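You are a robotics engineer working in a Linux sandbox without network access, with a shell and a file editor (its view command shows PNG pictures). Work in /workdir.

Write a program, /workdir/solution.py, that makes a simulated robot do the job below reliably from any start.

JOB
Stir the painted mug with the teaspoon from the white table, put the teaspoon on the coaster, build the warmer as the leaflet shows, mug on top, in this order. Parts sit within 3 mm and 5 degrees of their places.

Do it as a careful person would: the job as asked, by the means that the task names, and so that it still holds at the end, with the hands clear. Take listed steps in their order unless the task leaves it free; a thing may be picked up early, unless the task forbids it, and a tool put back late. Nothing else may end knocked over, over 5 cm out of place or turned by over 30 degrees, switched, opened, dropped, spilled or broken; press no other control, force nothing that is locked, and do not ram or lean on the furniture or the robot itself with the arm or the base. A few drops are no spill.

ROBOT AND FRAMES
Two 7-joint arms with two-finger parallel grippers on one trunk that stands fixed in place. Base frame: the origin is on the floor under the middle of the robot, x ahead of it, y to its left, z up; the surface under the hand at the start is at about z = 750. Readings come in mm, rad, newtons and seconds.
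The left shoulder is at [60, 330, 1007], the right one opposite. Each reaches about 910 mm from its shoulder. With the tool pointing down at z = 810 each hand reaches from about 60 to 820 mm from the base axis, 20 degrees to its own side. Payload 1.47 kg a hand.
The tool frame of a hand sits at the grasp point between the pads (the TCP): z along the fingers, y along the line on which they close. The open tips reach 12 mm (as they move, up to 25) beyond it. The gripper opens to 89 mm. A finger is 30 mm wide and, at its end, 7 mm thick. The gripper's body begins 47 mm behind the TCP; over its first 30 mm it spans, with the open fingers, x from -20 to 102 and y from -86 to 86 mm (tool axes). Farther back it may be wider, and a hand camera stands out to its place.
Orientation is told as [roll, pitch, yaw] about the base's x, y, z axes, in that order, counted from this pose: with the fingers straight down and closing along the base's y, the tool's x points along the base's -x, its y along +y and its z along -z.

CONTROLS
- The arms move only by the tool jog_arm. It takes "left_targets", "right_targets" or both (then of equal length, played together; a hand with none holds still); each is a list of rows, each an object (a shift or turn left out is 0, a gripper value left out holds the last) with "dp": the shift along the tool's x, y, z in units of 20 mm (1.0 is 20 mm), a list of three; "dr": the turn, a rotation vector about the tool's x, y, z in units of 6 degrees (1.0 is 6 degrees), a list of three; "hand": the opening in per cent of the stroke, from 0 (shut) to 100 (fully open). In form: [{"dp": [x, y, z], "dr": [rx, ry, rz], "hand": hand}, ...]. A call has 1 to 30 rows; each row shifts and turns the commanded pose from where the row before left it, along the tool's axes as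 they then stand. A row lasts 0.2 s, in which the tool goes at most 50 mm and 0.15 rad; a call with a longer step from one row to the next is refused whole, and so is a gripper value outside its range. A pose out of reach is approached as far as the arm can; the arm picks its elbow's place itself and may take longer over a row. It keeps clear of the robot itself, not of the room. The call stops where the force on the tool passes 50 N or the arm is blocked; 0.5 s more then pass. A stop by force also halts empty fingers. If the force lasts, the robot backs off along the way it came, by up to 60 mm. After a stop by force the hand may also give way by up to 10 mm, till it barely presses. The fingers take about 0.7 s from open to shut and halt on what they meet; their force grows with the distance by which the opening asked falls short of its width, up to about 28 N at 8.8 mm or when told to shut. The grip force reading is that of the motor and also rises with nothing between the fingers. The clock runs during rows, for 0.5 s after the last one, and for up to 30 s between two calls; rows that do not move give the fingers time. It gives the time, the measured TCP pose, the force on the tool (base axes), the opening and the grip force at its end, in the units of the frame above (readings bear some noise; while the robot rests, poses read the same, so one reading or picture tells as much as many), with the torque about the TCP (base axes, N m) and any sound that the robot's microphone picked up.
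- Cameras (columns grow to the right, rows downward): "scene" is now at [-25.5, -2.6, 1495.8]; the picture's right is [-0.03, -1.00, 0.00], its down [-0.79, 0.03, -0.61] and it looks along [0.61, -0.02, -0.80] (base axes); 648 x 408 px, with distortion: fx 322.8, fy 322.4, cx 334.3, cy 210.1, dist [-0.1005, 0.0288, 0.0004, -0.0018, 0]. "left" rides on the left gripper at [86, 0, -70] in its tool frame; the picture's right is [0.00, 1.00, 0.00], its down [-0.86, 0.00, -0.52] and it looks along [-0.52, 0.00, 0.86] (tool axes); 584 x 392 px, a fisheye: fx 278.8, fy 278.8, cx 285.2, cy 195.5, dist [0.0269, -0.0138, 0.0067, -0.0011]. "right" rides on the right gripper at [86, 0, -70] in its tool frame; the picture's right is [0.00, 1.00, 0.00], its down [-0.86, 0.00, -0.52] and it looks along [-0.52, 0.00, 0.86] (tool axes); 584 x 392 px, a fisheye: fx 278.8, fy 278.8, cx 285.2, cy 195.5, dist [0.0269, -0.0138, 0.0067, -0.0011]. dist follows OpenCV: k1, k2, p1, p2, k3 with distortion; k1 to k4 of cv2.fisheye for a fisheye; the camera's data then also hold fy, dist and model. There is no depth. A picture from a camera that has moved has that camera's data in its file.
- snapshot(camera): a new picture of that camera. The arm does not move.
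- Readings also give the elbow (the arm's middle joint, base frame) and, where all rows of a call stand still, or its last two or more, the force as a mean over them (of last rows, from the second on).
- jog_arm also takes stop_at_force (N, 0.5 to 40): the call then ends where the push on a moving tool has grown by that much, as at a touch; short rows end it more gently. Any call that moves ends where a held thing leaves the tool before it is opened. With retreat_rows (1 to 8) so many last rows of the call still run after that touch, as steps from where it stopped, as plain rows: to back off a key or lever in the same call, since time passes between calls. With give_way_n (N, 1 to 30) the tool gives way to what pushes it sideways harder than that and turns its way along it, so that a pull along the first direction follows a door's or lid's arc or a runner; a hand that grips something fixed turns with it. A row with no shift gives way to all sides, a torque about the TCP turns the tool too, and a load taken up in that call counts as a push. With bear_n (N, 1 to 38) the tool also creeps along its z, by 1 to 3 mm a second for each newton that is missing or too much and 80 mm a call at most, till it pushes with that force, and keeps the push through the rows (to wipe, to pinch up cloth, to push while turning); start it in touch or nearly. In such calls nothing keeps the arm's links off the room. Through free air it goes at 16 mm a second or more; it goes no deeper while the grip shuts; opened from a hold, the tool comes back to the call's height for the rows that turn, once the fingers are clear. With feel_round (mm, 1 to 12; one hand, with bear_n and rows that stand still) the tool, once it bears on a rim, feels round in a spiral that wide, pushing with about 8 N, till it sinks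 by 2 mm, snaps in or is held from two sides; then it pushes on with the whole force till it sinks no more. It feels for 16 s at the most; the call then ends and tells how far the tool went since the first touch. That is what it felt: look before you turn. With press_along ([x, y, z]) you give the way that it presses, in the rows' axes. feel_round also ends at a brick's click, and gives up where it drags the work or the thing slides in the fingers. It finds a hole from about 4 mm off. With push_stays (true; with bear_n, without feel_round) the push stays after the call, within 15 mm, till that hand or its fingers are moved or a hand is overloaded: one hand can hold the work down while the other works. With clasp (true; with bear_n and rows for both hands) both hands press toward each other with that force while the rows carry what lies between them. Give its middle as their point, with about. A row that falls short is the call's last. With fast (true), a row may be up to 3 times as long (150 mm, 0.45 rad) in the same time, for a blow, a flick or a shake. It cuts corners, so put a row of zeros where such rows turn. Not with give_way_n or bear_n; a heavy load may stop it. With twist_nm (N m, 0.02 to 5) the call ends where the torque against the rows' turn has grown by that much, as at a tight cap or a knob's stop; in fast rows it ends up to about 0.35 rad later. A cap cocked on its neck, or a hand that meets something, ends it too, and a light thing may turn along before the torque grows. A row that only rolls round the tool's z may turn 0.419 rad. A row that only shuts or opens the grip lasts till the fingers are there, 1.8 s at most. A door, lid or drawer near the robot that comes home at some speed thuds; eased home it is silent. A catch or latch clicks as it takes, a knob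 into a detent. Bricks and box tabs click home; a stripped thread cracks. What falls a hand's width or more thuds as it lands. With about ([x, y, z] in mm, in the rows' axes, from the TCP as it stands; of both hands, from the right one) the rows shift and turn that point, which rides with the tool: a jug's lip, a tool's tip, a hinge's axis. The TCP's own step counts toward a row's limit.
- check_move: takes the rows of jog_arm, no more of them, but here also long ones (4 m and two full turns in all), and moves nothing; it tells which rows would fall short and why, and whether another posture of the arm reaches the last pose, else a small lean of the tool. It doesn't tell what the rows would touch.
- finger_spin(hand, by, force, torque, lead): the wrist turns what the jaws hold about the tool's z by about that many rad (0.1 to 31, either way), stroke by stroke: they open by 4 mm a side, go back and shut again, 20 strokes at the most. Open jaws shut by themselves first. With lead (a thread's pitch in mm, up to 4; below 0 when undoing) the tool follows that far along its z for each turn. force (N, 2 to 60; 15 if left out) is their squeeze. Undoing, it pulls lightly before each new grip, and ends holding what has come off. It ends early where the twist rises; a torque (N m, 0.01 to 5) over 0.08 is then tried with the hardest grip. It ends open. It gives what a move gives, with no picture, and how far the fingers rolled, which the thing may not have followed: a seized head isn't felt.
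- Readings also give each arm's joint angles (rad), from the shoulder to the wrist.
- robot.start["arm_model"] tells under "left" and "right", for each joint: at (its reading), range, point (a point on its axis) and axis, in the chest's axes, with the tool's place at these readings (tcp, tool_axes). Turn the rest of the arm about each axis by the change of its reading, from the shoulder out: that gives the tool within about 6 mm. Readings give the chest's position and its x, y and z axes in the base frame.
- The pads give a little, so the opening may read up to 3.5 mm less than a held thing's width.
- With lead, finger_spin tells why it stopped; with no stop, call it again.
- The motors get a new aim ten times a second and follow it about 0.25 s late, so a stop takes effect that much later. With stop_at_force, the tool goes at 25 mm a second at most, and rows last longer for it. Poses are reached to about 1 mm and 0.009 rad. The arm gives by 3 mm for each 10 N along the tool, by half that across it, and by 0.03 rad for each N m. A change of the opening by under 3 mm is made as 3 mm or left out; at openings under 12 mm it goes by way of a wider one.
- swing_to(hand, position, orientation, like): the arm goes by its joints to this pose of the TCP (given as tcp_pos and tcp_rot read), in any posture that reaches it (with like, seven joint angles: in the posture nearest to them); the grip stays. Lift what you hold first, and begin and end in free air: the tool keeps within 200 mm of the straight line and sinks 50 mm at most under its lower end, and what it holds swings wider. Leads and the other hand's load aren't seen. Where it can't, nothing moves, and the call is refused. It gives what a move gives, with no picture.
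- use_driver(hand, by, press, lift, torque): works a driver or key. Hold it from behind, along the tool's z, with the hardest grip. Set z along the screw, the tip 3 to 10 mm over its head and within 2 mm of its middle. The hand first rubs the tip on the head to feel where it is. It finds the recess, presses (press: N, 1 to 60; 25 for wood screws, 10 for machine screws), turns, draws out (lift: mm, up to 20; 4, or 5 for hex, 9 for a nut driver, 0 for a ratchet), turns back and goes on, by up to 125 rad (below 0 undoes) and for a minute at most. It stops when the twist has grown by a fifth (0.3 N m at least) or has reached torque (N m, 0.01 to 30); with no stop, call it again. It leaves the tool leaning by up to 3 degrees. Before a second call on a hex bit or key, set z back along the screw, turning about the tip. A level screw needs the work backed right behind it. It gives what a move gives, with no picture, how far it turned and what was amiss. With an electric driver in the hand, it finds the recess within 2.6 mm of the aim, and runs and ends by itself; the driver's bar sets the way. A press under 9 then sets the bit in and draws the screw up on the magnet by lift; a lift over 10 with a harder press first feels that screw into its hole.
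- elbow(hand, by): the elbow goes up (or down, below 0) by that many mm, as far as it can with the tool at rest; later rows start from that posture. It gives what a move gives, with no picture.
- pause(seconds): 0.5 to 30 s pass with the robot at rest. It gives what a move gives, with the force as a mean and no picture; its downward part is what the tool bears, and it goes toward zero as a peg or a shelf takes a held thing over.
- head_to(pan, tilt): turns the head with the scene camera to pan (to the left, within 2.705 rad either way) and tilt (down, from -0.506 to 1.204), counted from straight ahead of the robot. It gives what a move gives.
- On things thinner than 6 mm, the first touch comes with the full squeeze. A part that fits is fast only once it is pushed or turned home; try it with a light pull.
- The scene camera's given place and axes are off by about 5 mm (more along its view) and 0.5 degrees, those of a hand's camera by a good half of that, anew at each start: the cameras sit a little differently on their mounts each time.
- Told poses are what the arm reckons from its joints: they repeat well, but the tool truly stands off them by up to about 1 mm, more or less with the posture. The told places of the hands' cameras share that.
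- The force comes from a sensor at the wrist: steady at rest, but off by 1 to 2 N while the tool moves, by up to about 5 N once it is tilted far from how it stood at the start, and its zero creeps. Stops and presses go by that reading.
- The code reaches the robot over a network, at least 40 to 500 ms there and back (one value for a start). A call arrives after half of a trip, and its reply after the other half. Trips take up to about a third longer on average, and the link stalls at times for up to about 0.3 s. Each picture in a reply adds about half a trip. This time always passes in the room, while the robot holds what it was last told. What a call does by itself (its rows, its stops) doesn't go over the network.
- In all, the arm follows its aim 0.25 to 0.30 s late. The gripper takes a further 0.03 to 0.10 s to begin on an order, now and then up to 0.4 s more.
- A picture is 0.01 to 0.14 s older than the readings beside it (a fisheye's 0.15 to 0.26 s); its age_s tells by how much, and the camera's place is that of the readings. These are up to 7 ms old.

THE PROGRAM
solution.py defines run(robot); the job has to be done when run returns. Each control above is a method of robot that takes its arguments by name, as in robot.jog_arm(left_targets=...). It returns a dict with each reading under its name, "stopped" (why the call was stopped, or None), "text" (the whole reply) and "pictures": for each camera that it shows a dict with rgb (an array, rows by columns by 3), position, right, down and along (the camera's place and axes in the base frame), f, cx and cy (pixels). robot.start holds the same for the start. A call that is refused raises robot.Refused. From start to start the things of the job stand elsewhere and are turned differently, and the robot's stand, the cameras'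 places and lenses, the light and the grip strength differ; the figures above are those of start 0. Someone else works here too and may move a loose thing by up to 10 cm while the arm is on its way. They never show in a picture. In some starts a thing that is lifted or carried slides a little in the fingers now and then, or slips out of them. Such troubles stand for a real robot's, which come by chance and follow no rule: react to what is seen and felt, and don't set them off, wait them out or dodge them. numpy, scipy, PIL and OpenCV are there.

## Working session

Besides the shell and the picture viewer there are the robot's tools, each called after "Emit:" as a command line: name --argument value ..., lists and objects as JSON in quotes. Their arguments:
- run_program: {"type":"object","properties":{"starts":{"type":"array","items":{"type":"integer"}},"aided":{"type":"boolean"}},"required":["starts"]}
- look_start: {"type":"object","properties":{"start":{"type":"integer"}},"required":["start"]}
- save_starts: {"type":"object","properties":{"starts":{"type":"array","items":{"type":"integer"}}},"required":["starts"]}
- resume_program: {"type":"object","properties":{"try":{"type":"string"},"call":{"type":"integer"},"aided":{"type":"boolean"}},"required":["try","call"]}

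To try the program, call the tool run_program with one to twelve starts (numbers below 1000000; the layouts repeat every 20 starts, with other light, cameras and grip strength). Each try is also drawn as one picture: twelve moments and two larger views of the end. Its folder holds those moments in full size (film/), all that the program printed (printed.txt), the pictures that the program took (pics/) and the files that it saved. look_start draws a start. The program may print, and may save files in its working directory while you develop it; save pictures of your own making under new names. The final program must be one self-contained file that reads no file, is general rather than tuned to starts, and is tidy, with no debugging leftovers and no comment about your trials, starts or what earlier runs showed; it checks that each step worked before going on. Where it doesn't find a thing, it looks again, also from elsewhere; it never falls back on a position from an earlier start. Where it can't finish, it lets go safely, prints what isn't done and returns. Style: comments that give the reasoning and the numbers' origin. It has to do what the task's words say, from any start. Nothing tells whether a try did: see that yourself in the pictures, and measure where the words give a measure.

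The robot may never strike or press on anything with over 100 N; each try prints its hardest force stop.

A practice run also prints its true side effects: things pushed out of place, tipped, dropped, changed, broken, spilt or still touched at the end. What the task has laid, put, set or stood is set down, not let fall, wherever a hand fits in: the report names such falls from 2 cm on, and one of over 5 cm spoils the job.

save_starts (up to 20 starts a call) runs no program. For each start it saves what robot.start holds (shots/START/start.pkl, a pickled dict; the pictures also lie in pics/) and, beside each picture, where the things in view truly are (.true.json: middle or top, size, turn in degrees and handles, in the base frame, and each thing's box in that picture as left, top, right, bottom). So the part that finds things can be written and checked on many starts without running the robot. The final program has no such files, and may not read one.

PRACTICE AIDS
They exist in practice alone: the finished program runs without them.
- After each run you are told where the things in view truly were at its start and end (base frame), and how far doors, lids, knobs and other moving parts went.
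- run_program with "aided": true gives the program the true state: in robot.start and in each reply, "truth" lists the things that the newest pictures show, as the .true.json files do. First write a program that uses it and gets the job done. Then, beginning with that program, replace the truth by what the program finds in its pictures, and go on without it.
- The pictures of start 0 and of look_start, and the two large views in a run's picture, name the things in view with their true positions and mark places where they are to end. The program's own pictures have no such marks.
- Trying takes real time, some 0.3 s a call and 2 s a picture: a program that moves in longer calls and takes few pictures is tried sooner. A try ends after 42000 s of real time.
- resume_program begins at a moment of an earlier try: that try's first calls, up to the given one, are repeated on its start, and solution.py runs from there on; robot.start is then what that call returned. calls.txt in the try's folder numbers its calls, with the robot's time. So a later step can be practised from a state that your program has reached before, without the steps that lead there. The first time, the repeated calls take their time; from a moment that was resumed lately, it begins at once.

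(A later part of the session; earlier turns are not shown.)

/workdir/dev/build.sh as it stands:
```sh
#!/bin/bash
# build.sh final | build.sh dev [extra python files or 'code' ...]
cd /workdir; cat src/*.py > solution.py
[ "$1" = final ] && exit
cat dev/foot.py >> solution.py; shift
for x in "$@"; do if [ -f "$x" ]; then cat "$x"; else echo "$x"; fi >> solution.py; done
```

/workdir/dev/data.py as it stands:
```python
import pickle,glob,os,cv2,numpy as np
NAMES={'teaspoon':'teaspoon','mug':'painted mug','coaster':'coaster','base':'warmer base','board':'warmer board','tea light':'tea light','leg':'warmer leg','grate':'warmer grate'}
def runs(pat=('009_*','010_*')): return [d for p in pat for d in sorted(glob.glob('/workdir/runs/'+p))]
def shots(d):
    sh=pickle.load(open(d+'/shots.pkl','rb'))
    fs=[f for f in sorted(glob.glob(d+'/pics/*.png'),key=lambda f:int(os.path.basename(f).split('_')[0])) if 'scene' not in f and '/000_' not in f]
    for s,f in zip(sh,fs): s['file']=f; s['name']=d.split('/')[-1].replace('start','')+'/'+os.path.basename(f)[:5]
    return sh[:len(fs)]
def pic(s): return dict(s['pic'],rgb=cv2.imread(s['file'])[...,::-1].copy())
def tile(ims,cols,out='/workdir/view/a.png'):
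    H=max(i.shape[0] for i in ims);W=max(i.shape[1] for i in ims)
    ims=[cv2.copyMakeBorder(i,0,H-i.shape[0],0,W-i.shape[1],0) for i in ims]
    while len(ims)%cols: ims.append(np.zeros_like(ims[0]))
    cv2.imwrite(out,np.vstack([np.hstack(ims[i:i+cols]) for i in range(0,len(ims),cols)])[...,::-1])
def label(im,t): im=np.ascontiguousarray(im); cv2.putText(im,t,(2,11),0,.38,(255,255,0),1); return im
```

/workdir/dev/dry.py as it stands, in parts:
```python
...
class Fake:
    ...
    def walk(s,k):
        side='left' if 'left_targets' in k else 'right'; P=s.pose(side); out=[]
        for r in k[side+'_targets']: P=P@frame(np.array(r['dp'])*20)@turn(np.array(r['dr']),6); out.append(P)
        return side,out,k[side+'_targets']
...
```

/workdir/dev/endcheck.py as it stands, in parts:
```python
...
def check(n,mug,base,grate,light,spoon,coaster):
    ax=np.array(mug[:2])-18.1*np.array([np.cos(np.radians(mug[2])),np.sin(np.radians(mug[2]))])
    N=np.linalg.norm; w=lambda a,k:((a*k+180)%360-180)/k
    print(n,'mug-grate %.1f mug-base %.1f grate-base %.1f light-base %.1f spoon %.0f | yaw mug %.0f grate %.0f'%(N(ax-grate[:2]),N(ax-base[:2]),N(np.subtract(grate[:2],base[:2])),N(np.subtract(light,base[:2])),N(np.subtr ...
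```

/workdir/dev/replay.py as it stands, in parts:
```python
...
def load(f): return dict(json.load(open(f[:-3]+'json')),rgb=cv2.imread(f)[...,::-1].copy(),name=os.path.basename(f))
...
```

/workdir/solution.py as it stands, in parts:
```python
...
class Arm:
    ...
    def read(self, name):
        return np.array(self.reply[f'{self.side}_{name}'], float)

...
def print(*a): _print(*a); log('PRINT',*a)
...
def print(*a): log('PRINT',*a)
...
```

```bash
cd /workdir && dev/D 028; dev/build.sh final; awk 'length>120' solution.py; rm -rf old/src_029; cp -r src old/src_029; python3 - <<'E'
import ast,re
s=open('/workdir/solution.py').read(); t=ast.parse(s)
names=[n.name for n in ast.walk(t) if isinstance(n,(ast.FunctionDef,ast.ClassDef))]+[x.id for n in t.body if isinstance(n,ast.Assign) for tt in n.targets for x in ast.walk(tt) if isinstance(x,ast.Name)]
print('unused:',[n for n in names if len(re.findall(r'\b'+n+r'\b',s))<2])
print([l.strip() for l in s.split('\n') if re.search(r'\b(trial|start \d|run \d|debug|truth|practice|open\()',l)])
E
md5sum solution.py
```

```text
173: !short !short W.72/t5 <aside> !the teaspoon had to be d <n> held7.5 OK
  1 mug: <aside> !the teaspoon had to be d <n> held8.0 OK
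  2 base: <aside> !the teaspoon had to be d <n> held6.8 OK
  3 base: <aside> !the teaspoon had to be d <n> held6.8 OK
  4 base: <aside> !the teaspoon had to be d <free> held8.8 <n> held6.8 OK
unused: ['__call__']
['trials = np.random.default_rng(0).normal(size=(1500, 6)) * np.linspace(0, 1.6, 1500)[:, None]', 'at = np.clip(np.rint(trials @ lever.T + 40).astype(int), 0, 80)', 'step = trials[np.argmax(near[np.arange(len(near)), at].mean(1) - 0.003 * dot(trials, trials))]']
2c56504d2d748f33c1dc5e32174e4be5  solution.py
```

```bash
cd /workdir && grep -B7 -m2 "PRINT.*fell short" runs/028_start173/log.txt | cut -c1-190
```

```text
   . 3 check (row 3: the arm is stretched; short by 17.0 mm and 0.0 rad; another posture of the arm reaches the last pose)
   . 5 310 971.9 r 27 [ 691.5 -244.1 1028.2] h 42 t -7 F [ 0.6 -0.3 -0.5] w 88.8 j [  5  57  23  21 -23 110 -30]
   . 6 310 973.3 r 4 [ 691.7 -244.2 1028.2] h 42 t -7 F [ 0.6 -0.3 -0.6] w 88.8 j [  5  56  23  23 -23 109 -30]
   . 7 311 974.2 r elbow [ 691.5 -244.1 1028.2] h 42 t -7 F [ 0.3 -0.5 -0.3] w 88.8 j [  4  55  23  25 -23 109 -29]
   . 8 312 975.6 r 23 [ 690.3 -243.4 1035.7] h 43 t -7 F [-0.3 -0.2 -0.2] w 88.8 j [  5  55  22  22 -22 110 -30]
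   . 9 313 977.1 r 4 [ 690.5 -243.5 1035.2] h 43 t -7 F [ 0.3 -0.3 -0.2] w 88.8 j [  5  55  22  22 -22 110 -30]
PRINT the right arm fell short; trying again
   . 10 check (row 1: the arm is stretched; short by 8.0 mm and 0.0 rad; another posture of the arm reaches the last pose)
   . 12 314 978.6 r 21 [ 689.1 -243.4 1036.6] h 43 t -7 F [ 0.2 -0.7 -0.4] w 88.8 j [  5  54  18  25 -19 109 -31]
   . 13 315 980.0 r 4 [ 689.4 -243.8 1036.9] h 43 t -7 F [ 0.7 -0.4 -0.1] w 88.8 j [  6  54  17  23 -19 109 -31]
   . 14 316 981.2 r elbow [ 689.4 -243.8 1036.9] h 43 t -7 F [ 0.7 -0.5 -0.2] w 88.8 j [  6  54  17  23 -19 109 -31]
   . 15 317 982.0 r 22 [ 689.3 -244.2 1038.9] h 43 t -7 F [ 0.6 -0.1 -0.5] w 88.8 j [  6  54  17  23 -18 109 -31]
   . 16 317 983.4 r 4 [ 689.3 -244.3 1038.9] h 43 t -7 F [ 0.6 -0.1 -0.4] w 88.8 j [  6  54  17  23 -18 109 -31]
PRINT the right arm fell short; trying again
```

Emit:
run_program --starts '[183,184,185,186,187,188,189,190,191,192,193,194]'

```text
start 183: the program ran to its end; ended at 579 s after 328 calls; force stops 0; side effects: none; picture: runs/029_start183/film.png
truly, at the start (base frame, mm): teaspoon middle [612.0, -210.0, 757.0], turned 1.0 degrees; painted mug middle [661.0, 45.0, 801.0], turned -3.0 degrees; coaster middle [638.0, -351.0, 753.0], turned 78.0 degrees; warmer base middle [668.0, -97.0, 759.0], turned -74.0 degrees; warmer leg middle [570.0, 241.0, 793.0], turned -96.0 degrees; warmer leg middle [610.0, 237.0, 793.0], turned -96.0 degrees; warmer leg middle [566.0, 205.0, 793.0], turned -96.0 degrees; warmer leg middle [606.0, 201.0, 793.0], turned -96.0 degrees; tea light middle [584.0, 161.0, 769.0], turned -96.0 degrees; warmer grate middle [698.0, 185.0, 775.0], turned -96.0 degrees; warmer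 board middle [653.0, 190.0, 762.0], turned -96.0 degrees
truly, at the end (base frame, mm): teaspoon middle [637.0, -347.0, 763.0], turned -75.0 degrees; painted mug middle [685.0, -90.0, 870.0], turned 16.0 degrees; coaster middle [638.0, -351.0, 753.0], turned 78.0 degrees; warmer base middle [668.0, -96.0, 759.0], turned -74.0 degrees; warmer leg middle [721.0, -126.0, 789.0], turned -29.0 degrees; warmer leg middle [698.0, -43.0, 789.0], turned -45.0 degrees; warmer leg middle [639.0, -149.0, 789.0], turned -30.0 degrees; warmer leg middle [615.0, -66.0, 789.0], turned -134.0 degrees; tea light middle [668.0, -95.0, 765.0], turned -96.0 degrees; warmer grate middle [668.0, -95.0, 825.0], turned -74.0 degrees
truly, parts that move: kitchen scale tare button slides from 0 (shut) to 2 (open) mm: -0 at the start, -0 to -0 on the way, -0 at the end; syrup bottle flip lid turns from 0 (shut) to 150 (open) degrees: -0 at the start, -0 to -0 on the way, -0 at the end

start 184: the program ran to its end; ended at 516 s after 296 calls; force stops 0; side effects: none; picture: runs/029_start184/film.png
truly, at the start (base frame, mm): teaspoon middle [478.0, -332.0, 757.0], turned -46.0 degrees; painted mug middle [467.0, -100.0, 801.0], turned -107.0 degrees; coaster middle [585.0, -475.0, 753.0], turned -77.0 degrees; warmer base middle [639.0, -176.0, 759.0], turned -68.0 degrees; warmer leg middle [542.0, 147.0, 793.0], turned -90.0 degrees; warmer leg middle [582.0, 147.0, 793.0], turned -90.0 degrees; warmer leg middle [542.0, 111.0, 793.0], turned -90.0 degrees; warmer leg middle [582.0, 111.0, 793.0], turned -90.0 degrees; tea light middle [564.0, 69.0, 769.0], turned -90.0 degrees; warmer grate middle [675.0, 105.0, 775.0], turned -90.0 degrees
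truly, at the end (base frame, mm): teaspoon middle [585.0, -469.0, 762.0], turned -90.0 degrees; painted mug middle [645.0, -192.0, 870.0], turned -69.0 degrees; coaster middle [585.0, -475.0, 753.0], turned -77.0 degrees; warmer base middle [639.0, -177.0, 759.0], turned -69.0 degrees; warmer leg middle [664.0, -121.0, 789.0], turned -24.0 degrees; warmer leg middle [583.0, -152.0, 789.0], turned -9.0 degrees; warmer leg middle [694.0, -201.0, 789.0], turned 130.0 degrees; warmer leg middle [615.0, -232.0, 789.0], turned 126.0 degrees; tea light middle [639.0, -177.0, 765.0], turned -69.0 degrees; warmer grate middle [640.0, -175.0, 825.0], turned -159.0 degrees; napkin middle [661.0, -627.0, 752.0], its own corners [[589.0, -541.0, 751.0], [586.0, -553.0, 752.0], [594.0, -550.0, 753.0], [596.0, -550.0, 755.0]], 27% lying open; kitchen scale tare button middle [572.0, 390.0, 769.0], slid to -0.0 (shut 0.0, open 2.0)
truly, parts that move: kitchen scale tare button slides from 0 (shut) to 2 (open) mm: -0 at the start, -0 to -0 on the way, -0 at the end; syrup bottle flip lid turns from 0 (shut) to 150 (open) degrees: -0 at the start, -0 to -0 on the way, -0 at the end

start 185: the program ran to its end; ended at 562 s after 319 calls; force stops 0; side effects: none; picture: runs/029_start185/film.png
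truly, at the start (base frame, mm): teaspoon middle [687.0, -380.0, 757.0], turned 15.0 degrees; painted mug middle [689.0, -70.0, 801.0], turned -70.0 degrees; coaster middle [526.0, -376.0, 753.0], turned 33.0 degrees; warmer base middle [621.0, -225.0, 759.0], turned 87.0 degrees; warmer leg middle [592.0, 147.0, 793.0], turned -90.0 degrees; warmer leg middle [632.0, 147.0, 793.0], turned -90.0 degrees; warmer leg middle [592.0, 111.0, 793.0], turned -90.0 degrees; warmer leg middle [632.0, 111.0, 793.0], turned -90.0 degrees; tea light middle [578.0, 38.0, 767.0], turned -156.0 degrees; warmer grate middle [725.0, 105.0, 775.0], turned -90.0 degrees
truly, at the end (base frame, mm): teaspoon middle [524.0, -380.0, 763.0], turned 74.0 degrees; painted mug middle [620.0, -243.0, 870.0], turned -93.0 degrees; coaster middle [526.0, -376.0, 753.0], turned 33.0 degrees; warmer base middle [621.0, -225.0, 759.0], turned 87.0 degrees; warmer leg middle [661.0, -271.0, 789.0], turned -18.0 degrees; warmer leg middle [575.0, -266.0, 789.0], turned -78.0 degrees; warmer leg middle [666.0, -185.0, 789.0], turned -93.0 degrees; warmer leg middle [580.0, -180.0, 789.0], turned 117.0 degrees; tea light middle [621.0, -225.0, 765.0], turned -158.0 degrees; warmer grate middle [622.0, -226.0, 825.0], turned -3.0 degrees
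truly, parts that move: kitchen scale tare button slides from 0 (shut) to 2 (open) mm: -0 at the start, -0 to -0 on the way, -0 at the end; syrup bottle flip lid turns from 0 (shut) to 150 (open) degrees: -0 at the start, -0 to -0 on the way, -0 at the end
the leg seems to have been moved; trying again

start 186: the program ran to its end; ended at 699 s after 311 calls; force stops 0; side effects: none; picture: runs/029_start186/film.png
truly, at the start (base frame, mm): teaspoon middle [435.0, -123.0, 757.0], turned -103.0 degrees; painted mug middle [595.0, -19.0, 801.0], turned 133.0 degrees; coaster middle [517.0, -376.0, 753.0], turned -129.0 degrees; warmer base middle [564.0, -181.0, 759.0], turned -92.0 degrees; warmer leg middle [492.0, 197.0, 793.0], turned -90.0 degrees; warmer leg middle [532.0, 197.0, 793.0], turned -90.0 degrees; warmer leg middle [492.0, 161.0, 793.0], turned -90.0 degrees; warmer leg middle [532.0, 161.0, 793.0], turned -90.0 degrees; tea light middle [494.0, 122.0, 769.0], turned 93.0 degrees; warmer grate middle [625.0, 155.0, 775.0], turned -90.0 degrees; warmer board middle [580.0, 155.0, 762.0], turned -90.0 degrees; lid middle [685.0, 275.0, 849.0], turned -75.0 degrees
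truly, at the end (base frame, mm): teaspoon middle [517.0, -371.0, 762.0], turned -91.0 degrees; painted mug middle [564.0, -198.0, 870.0], turned -92.0 degrees; coaster middle [517.0, -376.0, 753.0], turned -129.0 degrees; warmer base middle [564.0, -180.0, 759.0], turned -92.0 degrees; warmer leg middle [523.0, -136.0, 789.0], turned 43.0 degrees; warmer leg middle [519.0, -222.0, 789.0], turned 118.0 degrees; warmer leg middle [609.0, -139.0, 789.0], turned -47.0 degrees; warmer leg middle [606.0, -225.0, 789.0], turned 133.0 degrees; tea light middle [563.0, -180.0, 765.0], turned -59.0 degrees; warmer grate middle [565.0, -181.0, 825.0], turned 178.0 degrees; kitchen scale tare button middle [522.0, 440.0, 769.0], slid to -0.0 (shut 0.0, open 2.0); napkin middle [611.0, -577.0, 752.0], its own corners [[539.0, -491.0, 751.0], [536.0, -503.0, 752.0], [544.0, -500.0, 753.0], [546.0, -500.0, 755.0]], 27% lying open; kitchen scale middle [605.0, 500.0, 759.0], turned -87.0 degrees
truly, parts that move: kitchen scale tare button slides from 0 (shut) to 2 (open) mm: -0 at the start, -0 to -0 on the way, -0 at the end; syrup bottle flip lid turns from 0 (shut) to 150 (open) degrees: -0 at the start, -0 to -0 on the way, -0 at the end
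the mug seems to have been moved; trying again

start 187: the program ran to its end; ended at 615 s after 323 calls; force stops 0; side effects: none; picture: runs/029_start187/film.png
truly, at the start (base frame, mm): teaspoon middle [428.0, -227.0, 757.0], turned 62.0 degrees; painted mug middle [595.0, -20.0, 801.0], turned 149.0 degrees; coaster middle [628.0, -381.0, 753.0], turned -41.0 degrees; warmer base middle [651.0, -210.0, 759.0], turned -156.0 degrees; warmer leg middle [542.0, 197.0, 793.0], turned -90.0 degrees; warmer leg middle [582.0, 197.0, 793.0], turned -90.0 degrees; warmer leg middle [542.0, 161.0, 793.0], turned -90.0 degrees; warmer leg middle [582.0, 161.0, 793.0], turned -90.0 degrees; tea light middle [531.0, 87.0, 767.0], turned -91.0 degrees; warmer grate middle [675.0, 155.0, 775.0], turned -90.0 degrees
truly, at the end (base frame, mm): teaspoon middle [628.0, -377.0, 763.0], turned -59.0 degrees; painted mug middle [645.0, -194.0, 870.0], turned 113.0 degrees; coaster middle [628.0, -381.0, 753.0], turned -41.0 degrees; warmer base middle [651.0, -210.0, 759.0], turned -156.0 degrees; warmer leg middle [674.0, -154.0, 789.0], turned -21.0 degrees; warmer leg middle [595.0, -189.0, 789.0], turned -171.0 degrees; warmer leg middle [709.0, -232.0, 789.0], turned 132.0 degrees; warmer leg middle [630.0, -267.0, 789.0], turned 128.0 degrees; tea light middle [651.0, -209.0, 765.0], turned -71.0 degrees; warmer grate middle [652.0, -209.0, 825.0], turned -156.0 degrees; kitchen scale tare button middle [572.0, 440.0, 769.0], slid to -0.0 (shut 0.0, open 2.0); napkin middle [661.0, -577.0, 752.0], its own corners [[589.0, -491.0, 751.0], [586.0, -503.0, 752.0], [594.0, -500.0, 753.0], [596.0, -500.0, 755.0]], 27% lying open; kitchen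 scale middle [655.0, 500.0, 759.0], turned -87.0 degrees
truly, parts that move: kitchen scale tare button slides from 0 (shut) to 2 (open) mm: -0 at the start, -0 to -0 on the way, -0 at the end

start 188: the program ran to its end; ended at 573 s after 313 calls; force stops 0; side effects: none; picture: runs/029_start188/film.png
truly, at the start (base frame, mm): teaspoon middle [378.0, -43.0, 757.0], turned 53.0 degrees; painted mug middle [632.0, 148.0, 801.0], turned -40.0 degrees; coaster middle [575.0, -235.0, 753.0], turned 53.0 degrees; warmer base middle [599.0, -38.0, 759.0], turned -89.0 degrees; warmer leg middle [542.0, 347.0, 793.0], turned -90.0 degrees; warmer leg middle [582.0, 347.0, 793.0], turned -90.0 degrees; warmer leg middle [542.0, 311.0, 793.0], turned -90.0 degrees; warmer leg middle [582.0, 311.0, 793.0], turned -90.0 degrees; tea light middle [537.0, 261.0, 769.0], turned -101.0 degrees; warmer grate middle [675.0, 305.0, 775.0], turned -90.0 degrees
truly, at the end (base frame, mm): teaspoon middle [574.0, -231.0, 762.0], turned -76.0 degrees; painted mug middle [616.0, -38.0, 870.0], turned 1.0 degrees; coaster middle [575.0, -235.0, 753.0], turned 53.0 degrees; warmer base middle [599.0, -38.0, 759.0], turned -89.0 degrees; warmer leg middle [643.0, -80.0, 789.0], turned -14.0 degrees; warmer leg middle [557.0, -82.0, 789.0], turned -58.0 degrees; warmer leg middle [641.0, 6.0, 789.0], turned 107.0 degrees; warmer leg middle [555.0, 4.0, 789.0], turned -59.0 degrees; tea light middle [598.0, -37.0, 765.0], turned -67.0 degrees; warmer grate middle [599.0, -38.0, 825.0], turned -89.0 degrees; kitchen scale tare button middle [572.0, 590.0, 769.0], slid to -0.0 (shut 0.0, open 2.0); kitchen scale middle [655.0, 650.0, 759.0], turned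 -87.0 degrees
truly, parts that move: kitchen scale tare button slides from 0 (shut) to 2 (open) mm: -0 at the start, -0 to -0 on the way, -0 at the end; syrup bottle flip lid turns from 0 (shut) to 150 (open) degrees: -0 at the start, -0 to -0 on the way, -0 at the end

start 189: the program ran to its end; ended at 888 s after 506 calls; force stops 0; side effects: none; picture: runs/029_start189/film.png
truly, at the start (base frame, mm): teaspoon middle [403.0, -201.0, 757.0], turned 103.0 degrees; painted mug middle [568.0, -61.0, 801.0], turned 164.0 degrees; coaster middle [578.0, -456.0, 753.0], turned 78.0 degrees; warmer base middle [562.0, -254.0, 759.0], turned 37.0 degrees; warmer leg middle [492.0, 147.0, 793.0], turned -90.0 degrees; warmer leg middle [532.0, 147.0, 793.0], turned -90.0 degrees; warmer leg middle [492.0, 111.0, 793.0], turned -90.0 degrees; warmer leg middle [532.0, 111.0, 793.0], turned -90.0 degrees; tea light middle [514.0, 69.0, 769.0], turned -90.0 degrees; warmer grate middle [625.0, 105.0, 775.0], turned -90.0 degrees; kitchen scale tare button middle [522.0, 390.0, 769.0], slid to -0.0 (shut 0.0, open 2.0); kitchen scale middle [605.0, 450.0, 759.0], turned -87.0 degrees
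truly, at the end (base frame, mm): teaspoon middle [576.0, -448.0, 762.0], turned -75.0 degrees; painted mug middle [574.0, -269.0, 870.0], turned -54.0 degrees; coaster middle [578.0, -456.0, 753.0], turned 78.0 degrees; warmer base middle [563.0, -256.0, 759.0], turned 37.0 degrees; warmer leg middle [572.0, -196.0, 789.0], turned -7.0 degrees; warmer leg middle [503.0, -247.0, 789.0], turned -8.0 degrees; warmer leg middle [624.0, -265.0, 789.0], turned -38.0 degrees; warmer leg middle [554.0, -316.0, 789.0], turned 75.0 degrees; tea light middle [564.0, -256.0, 765.0], turned -152.0 degrees; warmer grate middle [563.0, -255.0, 825.0], turned -144.0 degrees; napkin middle [611.0, -627.0, 752.0], its own corners [[539.0, -541.0, 751.0], [536.0, -553.0, 752.0], [544.0, -550.0, 753.0], [546.0, -550.0, 755.0]], 27% lying open; kitchen scale tare button middle [522.0, 390.0, 769.0], slid to -0.0 (shut 0.0, open 2.0); kitchen scale middle [605.0, 450.0, 759.0], turned -87.0 degrees
truly, parts that move: kitchen scale tare button slides from 0 (shut) to 2 (open) mm: -0 at the start, -0 to -0 on the way, -0 at the end; syrup bottle flip lid turns from 0 (shut) to 150 (open) degrees: -0 at the start, -0 to -0 on the way, -0 at the end
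the mug seems to have been moved; trying again
the tea light does not go down into its place; trying again
the tea light does not go down into its place; trying again
the tea light seems to have been moved; trying again

start 190: the program ran to its end; ended at 563 s after 318 calls; force stops 0; side effects: none; picture: runs/029_start190/film.png
truly, at the start (base frame, mm): teaspoon middle [401.0, -254.0, 757.0], turned -94.0 degrees; painted mug middle [572.0, -81.0, 801.0], turned -16.0 degrees; coaster middle [601.0, -460.0, 753.0], turned -3.0 degrees; warmer base middle [659.0, -266.0, 759.0], turned -99.0 degrees; warmer leg middle [542.0, 147.0, 793.0], turned -90.0 degrees; warmer leg middle [582.0, 147.0, 793.0], turned -90.0 degrees; warmer leg middle [542.0, 111.0, 793.0], turned -90.0 degrees; warmer leg middle [582.0, 111.0, 793.0], turned -90.0 degrees; tea light middle [564.0, 69.0, 769.0], turned -90.0 degrees; warmer grate middle [675.0, 105.0, 775.0], turned -90.0 degrees; kitchen scale tare button middle [572.0, 390.0, 769.0], slid to -0.0 (shut 0.0, open 2.0)
truly, at the end (base frame, mm): teaspoon middle [601.0, -454.0, 762.0], turned -90.0 degrees; painted mug middle [663.0, -247.0, 870.0], turned 81.0 degrees; coaster middle [601.0, -460.0, 753.0], turned -3.0 degrees; warmer base middle [659.0, -264.0, 759.0], turned -98.0 degrees; warmer leg middle [695.0, -313.0, 789.0], turned -113.0 degrees; warmer leg middle [611.0, -301.0, 789.0], turned -24.0 degrees; warmer leg middle [708.0, -228.0, 789.0], turned 128.0 degrees; warmer leg middle [623.0, -215.0, 789.0], turned -53.0 degrees; tea light middle [660.0, -264.0, 765.0], turned 126.0 degrees; warmer grate middle [660.0, -263.0, 825.0], turned 171.0 degrees; napkin middle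 [661.0, -627.0, 752.0], its own corners [[589.0, -541.0, 751.0], [586.0, -553.0, 752.0], [594.0, -550.0, 753.0], [596.0, -550.0, 755.0]], 27% lying open; kitchen scale tare button middle [572.0, 390.0, 769.0], slid to -0.0 (shut 0.0, open 2.0)
truly, parts that move: kitchen scale tare button slides from 0 (shut) to 2 (open) mm: -0 at the start, -0 to -0 on the way, -0 at the end; syrup bottle flip lid turns from 0 (shut) to 150 (open) degrees: -0 at the start, -0 to -0 on the way, -0 at the end

start 191: the program ran to its end; ended at 699 s after 343 calls; force stops 0; side effects: none; picture: runs/029_start191/film.png
truly, at the start (base frame, mm): teaspoon middle [640.0, -106.0, 757.0], turned -179.0 degrees; painted mug middle [675.0, 134.0, 801.0], turned -72.0 degrees; coaster middle [594.0, -228.0, 753.0], turned 162.0 degrees; warmer base middle [645.0, -15.0, 759.0], turned -90.0 degrees; warmer leg middle [592.0, 347.0, 793.0], turned -90.0 degrees; warmer leg middle [632.0, 347.0, 793.0], turned -90.0 degrees; warmer leg middle [592.0, 311.0, 793.0], turned -90.0 degrees; warmer leg middle [632.0, 311.0, 793.0], turned -90.0 degrees; tea light middle [591.0, 239.0, 767.0], turned -13.0 degrees; warmer grate middle [725.0, 305.0, 775.0], turned -90.0 degrees
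truly, at the end (base frame, mm): teaspoon middle [595.0, -221.0, 762.0], turned -90.0 degrees; painted mug middle [663.0, -16.0, 870.0], turned 0.0 degrees; coaster middle [594.0, -228.0, 753.0], turned 162.0 degrees; warmer base middle [645.0, -15.0, 759.0], turned -90.0 degrees; warmer leg middle [689.0, -59.0, 789.0], turned -16.0 degrees; warmer leg middle [602.0, -58.0, 789.0], turned -49.0 degrees; warmer leg middle [603.0, 27.0, 789.0], turned 120.0 degrees; tea light middle [646.0, -16.0, 765.0], turned 95.0 degrees; warmer grate middle [645.0, -15.0, 825.0], turned -90.0 degrees; kitchen scale tare button middle [622.0, 591.0, 769.0], slid to -0.0 (shut 0.0, open 2.0); kitchen scale middle [705.0, 650.0, 759.0], turned -87.0 degrees
truly, parts that move: kitchen scale tare button slides from 0 (shut) to 2 (open) mm: -0 at the start, -0 to -0 on the way, -0 at the end; syrup bottle flip lid turns from 0 (shut) to 150 (open) degrees: -0 at the start, -0 to -0 on the way, -0 at the end
the leg slipped out of the fingers; trying again

start 192: the program ran to its end; ended at 598 s after 317 calls; force stops 0; side effects: none; picture: runs/029_start192/film.png
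truly, at the start (base frame, mm): teaspoon middle [463.0, 116.0, 757.0], turned -64.0 degrees; painted mug middle [601.0, 96.0, 801.0], turned -150.0 degrees; coaster middle [566.0, -240.0, 753.0], turned 108.0 degrees; warmer base middle [633.0, -70.0, 759.0], turned -89.0 degrees; warmer leg middle [542.0, 297.0, 793.0], turned -90.0 degrees; warmer leg middle [582.0, 297.0, 793.0], turned -90.0 degrees; warmer leg middle [542.0, 261.0, 793.0], turned -90.0 degrees; warmer leg middle [582.0, 261.0, 793.0], turned -90.0 degrees; tea light middle [564.0, 219.0, 769.0], turned -90.0 degrees; warmer grate middle [675.0, 255.0, 775.0], turned -90.0 degrees
truly, at the end (base frame, mm): teaspoon middle [566.0, -232.0, 762.0], turned -90.0 degrees; painted mug middle [614.0, -70.0, 870.0], turned -180.0 degrees; coaster middle [566.0, -240.0, 753.0], turned 108.0 degrees; warmer base middle [632.0, -70.0, 759.0], turned -89.0 degrees; warmer leg middle [676.0, -113.0, 789.0], turned -29.0 degrees; warmer leg middle [590.0, -114.0, 789.0], turned -43.0 degrees; warmer leg middle [675.0, -27.0, 789.0], turned -119.0 degrees; warmer leg middle [588.0, -28.0, 789.0], turned -119.0 degrees; tea light middle [631.0, -69.0, 765.0], turned -59.0 degrees; warmer grate middle [633.0, -70.0, 825.0], turned -89.0 degrees; kitchen scale middle [655.0, 600.0, 759.0], turned -87.0 degrees; napkin middle [661.0, -477.0, 752.0], its own corners [[589.0, -391.0, 751.0], [586.0, -403.0, 752.0], [594.0, -400.0, 753.0], [596.0, -400.0, 755.0]], 27% lying open
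truly, parts that move: kitchen scale tare button slides from 0 (shut) to 2 (open) mm: -0 at the start, -0 to -0 on the way, -0 at the end; syrup bottle flip lid turns from 0 (shut) to 150 (open) degrees: -0 at the start, -0 to -0 on the way, -0 at the end

start 193: the program ran to its end; ended at 673 s after 333 calls; force stops 0; side effects: none; picture: runs/029_start193/film.png
truly, at the start (base frame, mm): teaspoon middle [458.0, -211.0, 757.0], turned 170.0 degrees; painted mug middle [476.0, 27.0, 801.0], turned -116.0 degrees; coaster middle [597.0, -355.0, 753.0], turned 13.0 degrees; warmer base middle [698.0, -155.0, 759.0], turned -54.0 degrees; warmer leg middle [592.0, 147.0, 793.0], turned -90.0 degrees; warmer leg middle [632.0, 147.0, 793.0], turned -90.0 degrees; warmer leg middle [592.0, 111.0, 793.0], turned -90.0 degrees; warmer leg middle [632.0, 111.0, 793.0], turned -90.0 degrees; tea light middle [628.0, 51.0, 769.0], turned -15.0 degrees; warmer grate middle [725.0, 105.0, 775.0], turned -90.0 degrees
truly, at the end (base frame, mm): teaspoon middle [598.0, -350.0, 762.0], turned -105.0 degrees; painted mug middle [709.0, -168.0, 870.0], turned -53.0 degrees; coaster middle [597.0, -355.0, 753.0], turned 13.0 degrees; warmer base middle [697.0, -155.0, 759.0], turned -53.0 degrees; warmer leg middle [706.0, -94.0, 789.0], turned -112.0 degrees; warmer leg middle [637.0, -147.0, 789.0], turned -53.0 degrees; warmer leg middle [758.0, -163.0, 789.0], turned 127.0 degrees; warmer leg middle [689.0, -215.0, 789.0], turned 157.0 degrees; tea light middle [696.0, -154.0, 765.0], turned -84.0 degrees; warmer grate middle [698.0, -153.0, 825.0], turned -143.0 degrees
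truly, parts that move: kitchen scale tare button slides from 0 (shut) to 2 (open) mm: -0 at the start, -0 to -0 on the way, -0 at the end; syrup bottle flip lid turns from 0 (shut) to 150 (open) degrees: -0 at the start, -0 to -0 on the way, -0 at the end
the tea light seems to have been moved; trying again

start 194: the program ran to its end; ended at 717 s after 332 calls; force stops 0; side effects: none; picture: runs/029_start194/film.png
truly, at the start (base frame, mm): teaspoon middle [576.0, 52.0, 757.0], turned 86.0 degrees; painted mug middle [721.0, 29.0, 801.0], turned -69.0 degrees; coaster middle [739.0, -345.0, 753.0], turned -114.0 degrees; warmer base middle [668.0, -159.0, 759.0], turned 5.0 degrees; warmer leg middle [618.0, 248.0, 793.0], turned -91.0 degrees; warmer leg middle [658.0, 247.0, 793.0], turned -91.0 degrees; warmer leg middle [617.0, 212.0, 793.0], turned -91.0 degrees; warmer leg middle [657.0, 211.0, 793.0], turned -91.0 degrees; tea light middle [639.0, 169.0, 769.0], turned -91.0 degrees; warmer grate middle [750.0, 204.0, 775.0], turned -91.0 degrees
truly, at the end (base frame, mm): teaspoon middle [737.0, -341.0, 763.0], turned -60.0 degrees; painted mug middle [650.0, -160.0, 870.0], turned -176.0 degrees; coaster middle [739.0, -345.0, 753.0], turned -114.0 degrees; warmer base middle [668.0, -159.0, 759.0], turned 5.0 degrees; warmer leg middle [715.0, -198.0, 789.0], turned -55.0 degrees; warmer leg middle [628.0, -206.0, 789.0], turned -9.0 degrees; warmer leg middle [706.0, -112.0, 789.0], turned -129.0 degrees; warmer leg middle [621.0, -119.0, 789.0], turned 155.0 degrees; tea light middle [667.0, -158.0, 765.0], turned 142.0 degrees; warmer grate middle [667.0, -159.0, 825.0], turned -85.0 degrees
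truly, parts that move: kitchen scale tare button slides from 0 (shut) to 2 (open) mm: -0 at the start, -0 to -0 on the way, -0 at the end; syrup bottle flip lid turns from 0 (shut) to 150 (open) degrees: -0 at the start, -0 to -0 on the way, -0 at the end
the mug seems to have been moved; trying again
```

```bash
cd /workdir; cat dev/endcheck.py; cat > /tmp/ec.py <<'E'
exec(open('/workdir/dev/endcheck.py').read())
import numpy as np
D={183:((685,-90,16),(668,-96,-74),(668,-95,-74),(668,-95),(637,-347),(638,-351),[(721,-126),(698,-43),(639,-149),(615,-66)]),
184:((645,-192,-69),(639,-177,-69),(640,-175,-159),(639,-177),(585,-469),(585,-475),[(664,-121),(583,-152),(694,-201),(615,-232)]),
185:((620,-243,-93),(621,-225,87),(622,-226,-3),(621,-225),(524,-380),(526,-376),[(661,-271),(575,-266),(666,-185),(580,-180)]),
186:((564,-198,-92),(564,-180,-92),(565,-181,178),(563,-180),(517,-371),(517,-376),[(523,-136),(519,-222),(609,-139),(606,-225)]),
187:((645,-194,113),(651,-210,-156),(652,-209,-156),(651,-209),(628,-377),(628,-381),[(674,-154),(595,-189),(709,-232),(630,-267)]),
188:((616,-38,1),(599,-38,-89),(599,-38,-89),(598,-37),(574,-231),(575,-235),[(643,-80),(557,-82),(641,6),(555,4)]),
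189:((574,-269,-54),(563,-256,37),(563,-255,-144),(564,-256),(576,-448),(578,-456),[(572,-196),(503,-247),(624,-265),(554,-316)]),
190:((663,-247,81),(659,-264,-98),(660,-263,171),(660,-264),(601,-454),(601,-460),[(695,-313),(611,-301),(708,-228),(623,-215)]),
191:((663,-16,0),(645,-15,-90),(645,-15,-90),(646,-16),(595,-221),(594,-228),[(689,-59),(602,-58),(603,27)]),
192:((614,-70,-180),(632,-70,-89),(633,-70,-89),(631,-69),(566,-232),(566,-240),[(676,-113),(590,-114),(675,-27),(588,-28)]),
193:((709,-168,-53),(697,-155,-53),(698,-153,-143),(696,-154),(598,-350),(597,-355),[(706,-94),(637,-147),(758,-163),(689,-215)]),
194:((650,-160,-176),(668,-159,5),(667,-159,-85),(667,-158),(737,-341),(739,-345),[(715,-198),(628,-206),(706,-112),(621,-119)])}
for n,d in D.items():
    check(n,*d[:6]); b=complex(*d[1][:2]); S=[b+complex(x,y)*np.exp(1j*np.radians(d[1][2])) for x in(43,-43) for y in(43,-43)]
    print('    legs',[round(min(abs(complex(*l)-s) for s in S),1).item() for l in d[6]])
E
python3 /tmp/ec.py; cat runs/029_*/printed.txt | sort | uniq -c
```

```text
import numpy as np,sys
def check(n,mug,base,grate,light,spoon,coaster):
    ax=np.array(mug[:2])-18.1*np.array([np.cos(np.radians(mug[2])),np.sin(np.radians(mug[2]))])
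    N=np.linalg.norm; w=lambda a,k:((a*k+180)%360-180)/k
    print(n,'mug-grate %.1f mug-base %.1f grate-base %.1f light-base %.1f spoon %.0f | yaw mug %.0f grate %.0f'%(N(ax-grate[:2]),N(ax-base[:2]),N(np.subtract(grate[:2],base[:2])),N(np.subtract(light,base[:2])),N(np.subtract(spoon,coaster)),w(mug[2]-grate[2]-90,2),w(grate[2]-base[2],4)))
183 mug-grate 0.4 mug-base 1.1 grate-base 1.0 light-base 1.0 spoon 4 | yaw mug 0 grate 0
    legs [0.6, 0.6, 0.5, 0.6]
184 mug-grate 1.5 mug-base 2.0 grate-base 2.2 light-base 0.0 spoon 6 | yaw mug 0 grate 0
    legs [0.5, 0.5, 0.9, 0.9]
185 mug-grate 1.5 mug-base 0.1 grate-base 1.4 light-base 0.0 spoon 4 | yaw mug 0 grate 0
    legs [1.1, 0.9, 0.7, 0.4]
186 mug-grate 1.1 mug-base 0.6 grate-base 1.4 light-base 1.0 spoon 5 | yaw mug 0 grate 0
    legs [0.7, 0.7, 0.7, 0.7]
187 mug-grate 1.7 mug-base 1.3 grate-base 1.4 light-base 1.0 spoon 4 | yaw mug -1 grate 0
    legs [1.4, 1.1, 1.2, 0.8]
188 mug-grate 1.1 mug-base 1.1 grate-base 0.0 light-base 1.4 spoon 4 | yaw mug 0 grate 0
    legs [0.4, 0.4, 0.4, 0.4]
189 mug-grate 0.7 mug-base 1.7 grate-base 1.0 light-base 1.0 spoon 8 | yaw mug 0 grate -1
    legs [0.6, 0.6, 0.9, 0.6]
190 mug-grate 1.9 mug-base 1.5 grate-base 1.4 light-base 1.0 spoon 6 | yaw mug 0 grate -1
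    legs [0.7, 0.7, 0.7, 0.7]
191 mug-grate 1.0 mug-base 1.0 grate-base 0.0 light-base 1.4 spoon 7 | yaw mug 0 grate 0
    legs [1.4, 0.0, 1.4]
192 mug-grate 0.9 mug-base 0.1 grate-base 1.0 light-base 1.4 spoon 8 | yaw mug -1 grate 0
    legs [0.8, 0.4, 1.1, 0.4]
193 mug-grate 0.6 mug-base 1.8 grate-base 2.2 light-base 1.4 spoon 5 | yaw mug 0 grate 0
    legs [0.9, 0.5, 0.9, 0.5]
194 mug-grate 1.1 mug-base 0.3 grate-base 1.0 light-base 1.4 spoon 4 | yaw mug -1 grate 0
    legs [0.4, 1.0, 1.2, 1.0]
      1 the leg seems to have been moved; trying again
      1 the leg slipped out of the fingers; trying again
      3 the mug seems to have been moved; trying again
      2 the tea light does not go down into its place; trying again
      2 the tea light seems to have been moved; trying again
```

View /workdir/runs/029_start191/film.png

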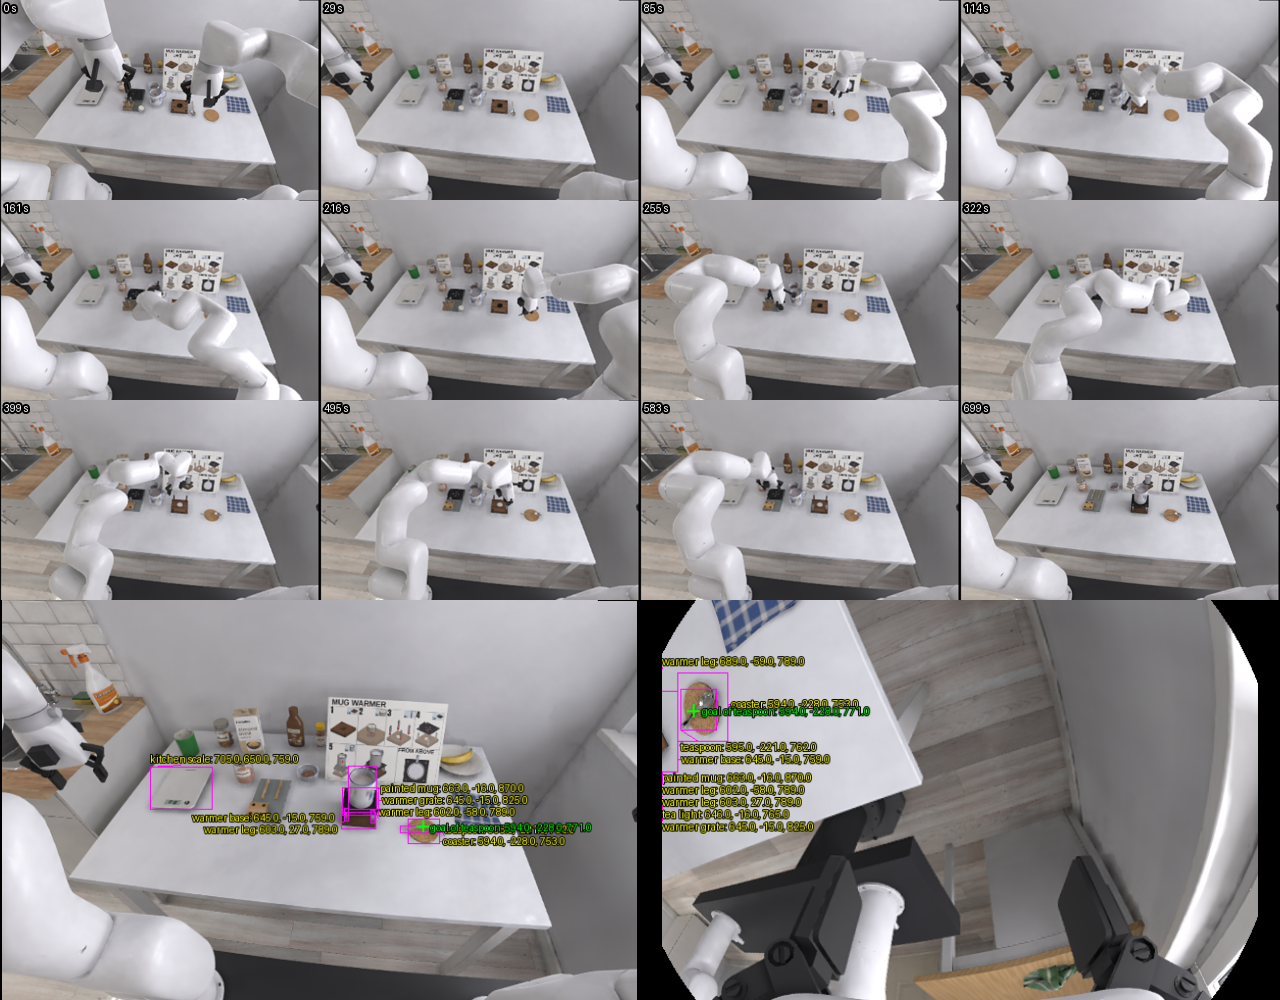

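```bash
cd /workdir && cat dev/replay.py; ls runs/029_start189 runs/029_start189/pics | tr '\n' ' ' | sed 's/[0-9]*_[a-z]*\.json //g; s/\.png//g' | cut -c1-1500; echo; ls runs/029_start191/pics/*.png | tail -14 | xargs -n1 basename | tr '\n' ' '
```

```text
# replay the pictures of an unlogged try through the program (ideal fake robot): replay.py RUNDIR NSNAPS [slip-after-snap ...]
import sys,json,glob,os
os.chdir('/tmp')
for f in sorted(glob.glob(os.environ.get('SRC','/workdir/src')+'/*.py'))+['/workdir/dev/foot.py']: exec(compile(open(f).read(),f,'exec'))
D='/workdir/runs/'+sys.argv[1]; STOP=int(sys.argv[2]); SLIPS=list(map(int,sys.argv[3:]))
def load(f): return dict(json.load(open(f[:-3]+'json')),rgb=cv2.imread(f)[...,::-1].copy(),name=os.path.basename(f))
class Done(BaseException): pass
class Fake:
    class Refused(Exception): pass
    def __init__(s):
        s.r=s.start=pickle.load(open('/workdir/shots/0/start.pkl','rb')); s.cam={}; s.n=0; s.r['text']=''
        for side in('left','right'):
            s.cam[side]=inv(s.pose(side))@camera_pose(s.r['pictures'][side]); s.r['pictures'][side]=p=load(f'{D}/pics/000_{side}.png'); s.set(side,camera_pose(p)@inv(s.cam[side]))
        s.files=[f for f in sorted(glob.glob(D+'/pics/*.png')) if '/000_' not in f]
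    def pose(s,side): return frame(s.r[side+'_tcp_pos'],Rotation.from_euler('xyz',s.r[side+'_tcp_rot']).as_matrix()@FINGERS_DOWN)
    def set(s,side,P): s.r[side+'_tcp_pos']=P[:3,3]; s.r[side+'_tcp_rot']=Rotation.from_matrix(P[:3,:3]@FINGERS_DOWN).as_euler('xyz')
    def jog_arm(s,**k):
        side='left' if 'left_targets' in k else 'right'; P=_J[0].arms[side=='right'].command; rows=k[side+'_targets']
        for r in rows: P=P@frame(np.array(r['dp'])*20)@turn(np.array(r['dr']),6)
        s.set(side,P)
        if 'hand' in rows[0]:
            w=rows[0]['hand']*.89; f=sys._getframe(5)
            if f.f_code.co_name=='pick_up' and abs(w-f.f_locals['how'].shut)<.1: w={'teaspoon':8,'tea light':37.4,'leg':12,'grate':3,'mug':80}[f.f_locals['thing'].kind]
            s.r[side+'_width']=w
        elif s.n in SLIPS and _J[0].arms[side=='right'].load and len(rows)>5: s.r[side+'_width']=0
        return dict(s.r,stopped=None)
    def check_move(s,**k): return {'text':''}
    def snapshot(s,camera):
        if s.n==STOP: raise Done
        p=load(s.files[s.n]); s.n+=1; log('FILE',p['name'])
        if camera not in p['name']: log('DIVERGED'); raise Done
        a=_J[0].arms[camera=='right']; s.set(camera,camera_pose(p)@inv(s.cam[camera])); a.reply=dict(s.r); a.command=a.pose
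        return {'pictures':{camera:p}}
Arm.is_wound=False; Job.clear_hands=lambda s:0; VIEWS=[]
@_wrap(Arm,'look')
def _(old,s): v=old(s); v.name=str(len(VIEWS)); VIEWS.append(v); return v
try: run(Fake())
except Done: pass
if os.environ.get('THEN'): exec(open(os.environ['THEN']).read())
runs/029_start189: calls.txt film film pics printed.txt solution.py  runs/029_start189/pics: 000_left 000_right 000_scene 008_left 012_left 015_left 022_right 026_right 029_right 033_right 038_right 053_right 057_right 060_right 064_right 086_right 090_right 093_right 104_right 111_right 115_right 125_right 129_right 134_right 141_right 147_right 151_right 157_right 161_right 165_right 172_right 178_right 182_right 189_right 195_right 199_right 205_right 210_right 217_right 223_right 229_right 235_right 240_right 246_right 253_right 257_right 263_right 279_right 284_right 288_right 294_right 298_right 309_right 312_right 321_right 324_right 327_right 331_right 341_right 344_right 355_right 358_right 361_right 365_right 374_right 377_right 383_right 388_right 397_right 400_right 403_right 407_right 416_right 419_right 423_right 428_right 432_right 443_right 446_right 449_right 453_right 463_right 466_right 472_right 480_right 483_right 486_right 494_right 503_right 506_right 515_right 518_right 521_right 525_right 533_right 537_right 547_right 550_right 

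307_left.png 310_left.png 314_left.png 318_left.png 327_left.png 330_left.png 341_left.png 344_left.png 347_left.png 351_left.png 361_left.png 364_left.png 372_left.png 381_right.png 
```

```bash
cd /workdir && cat > /tmp/v1.py <<'E'
import sys; sys.path.insert(0,'/workdir/dev')
from data import *
import json
def im(r,n,box=(130,40,450,392)):
    a=cv2.imread(f'/workdir/runs/029_start{r}/pics/{n}.png')[...,::-1]; return label(a[box[1]:box[3],box[0]:box[2]].copy(),f'{r} {n}')
tile([im(189,n+'_right') for n in('111','115','125','129','134','195','257')]+[im(191,'310_left')],4)
for n in('111','115','125','129','134','141','195','257','263','279','284','288','294','298','309'):
    j=json.load(open(f'/workdir/runs/029_start189/pics/{n}_right.json')) if int(n)<270 else json.load(open(f'/workdir/runs/029_start189/pics/{n}_left.json')); print(n,np.round(j['position']),np.round(j['along'],2))
E
python3 /tmp/v1.py
```

```text
111 [515. 122. 963.] [ 0.   -0.52 -0.86]
115 [514. 140. 900.] [-0.01 -0.33 -0.94]
125 [ 555. -242.  953.] [ 0.2  -0.26 -0.95]
129 [ 521. -197.  915.] [ 0.2  -0.26 -0.95]
134 [ 518. -194.  892.] [ 0.22 -0.29 -0.93]
141 [ 518. -195.  891.] [ 0.22 -0.29 -0.93]
195 [ 555. -241.  955.] [ 0.2  -0.26 -0.94]
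257 [ 518. -197.  892.] [ 0.2  -0.26 -0.94]
263 [ 523. -200.  890.] [ 0.2  -0.26 -0.95]Traceback (most recent call last):
  File "/tmp/v1.py", line 8, in <module>
    j=json.load(open(f'/workdir/runs/029_start189/pics/{n}_right.json')) if int(n)<270 else json.load(open(f'/workdir/runs/029_start189/pics/{n}_left.json')); print(n,np.round(j['position']),np.round(j['along'],2))
                                                                                                      ~~~~^^^^^^^^^^^^^^^^^^^^^^^^^^^^^^^^^^^^^^^^^^^^^^^^^^
FileNotFoundError: [Errno 2] No such file or directory: '/workdir/runs/029_start189/pics/279_left.json'
```

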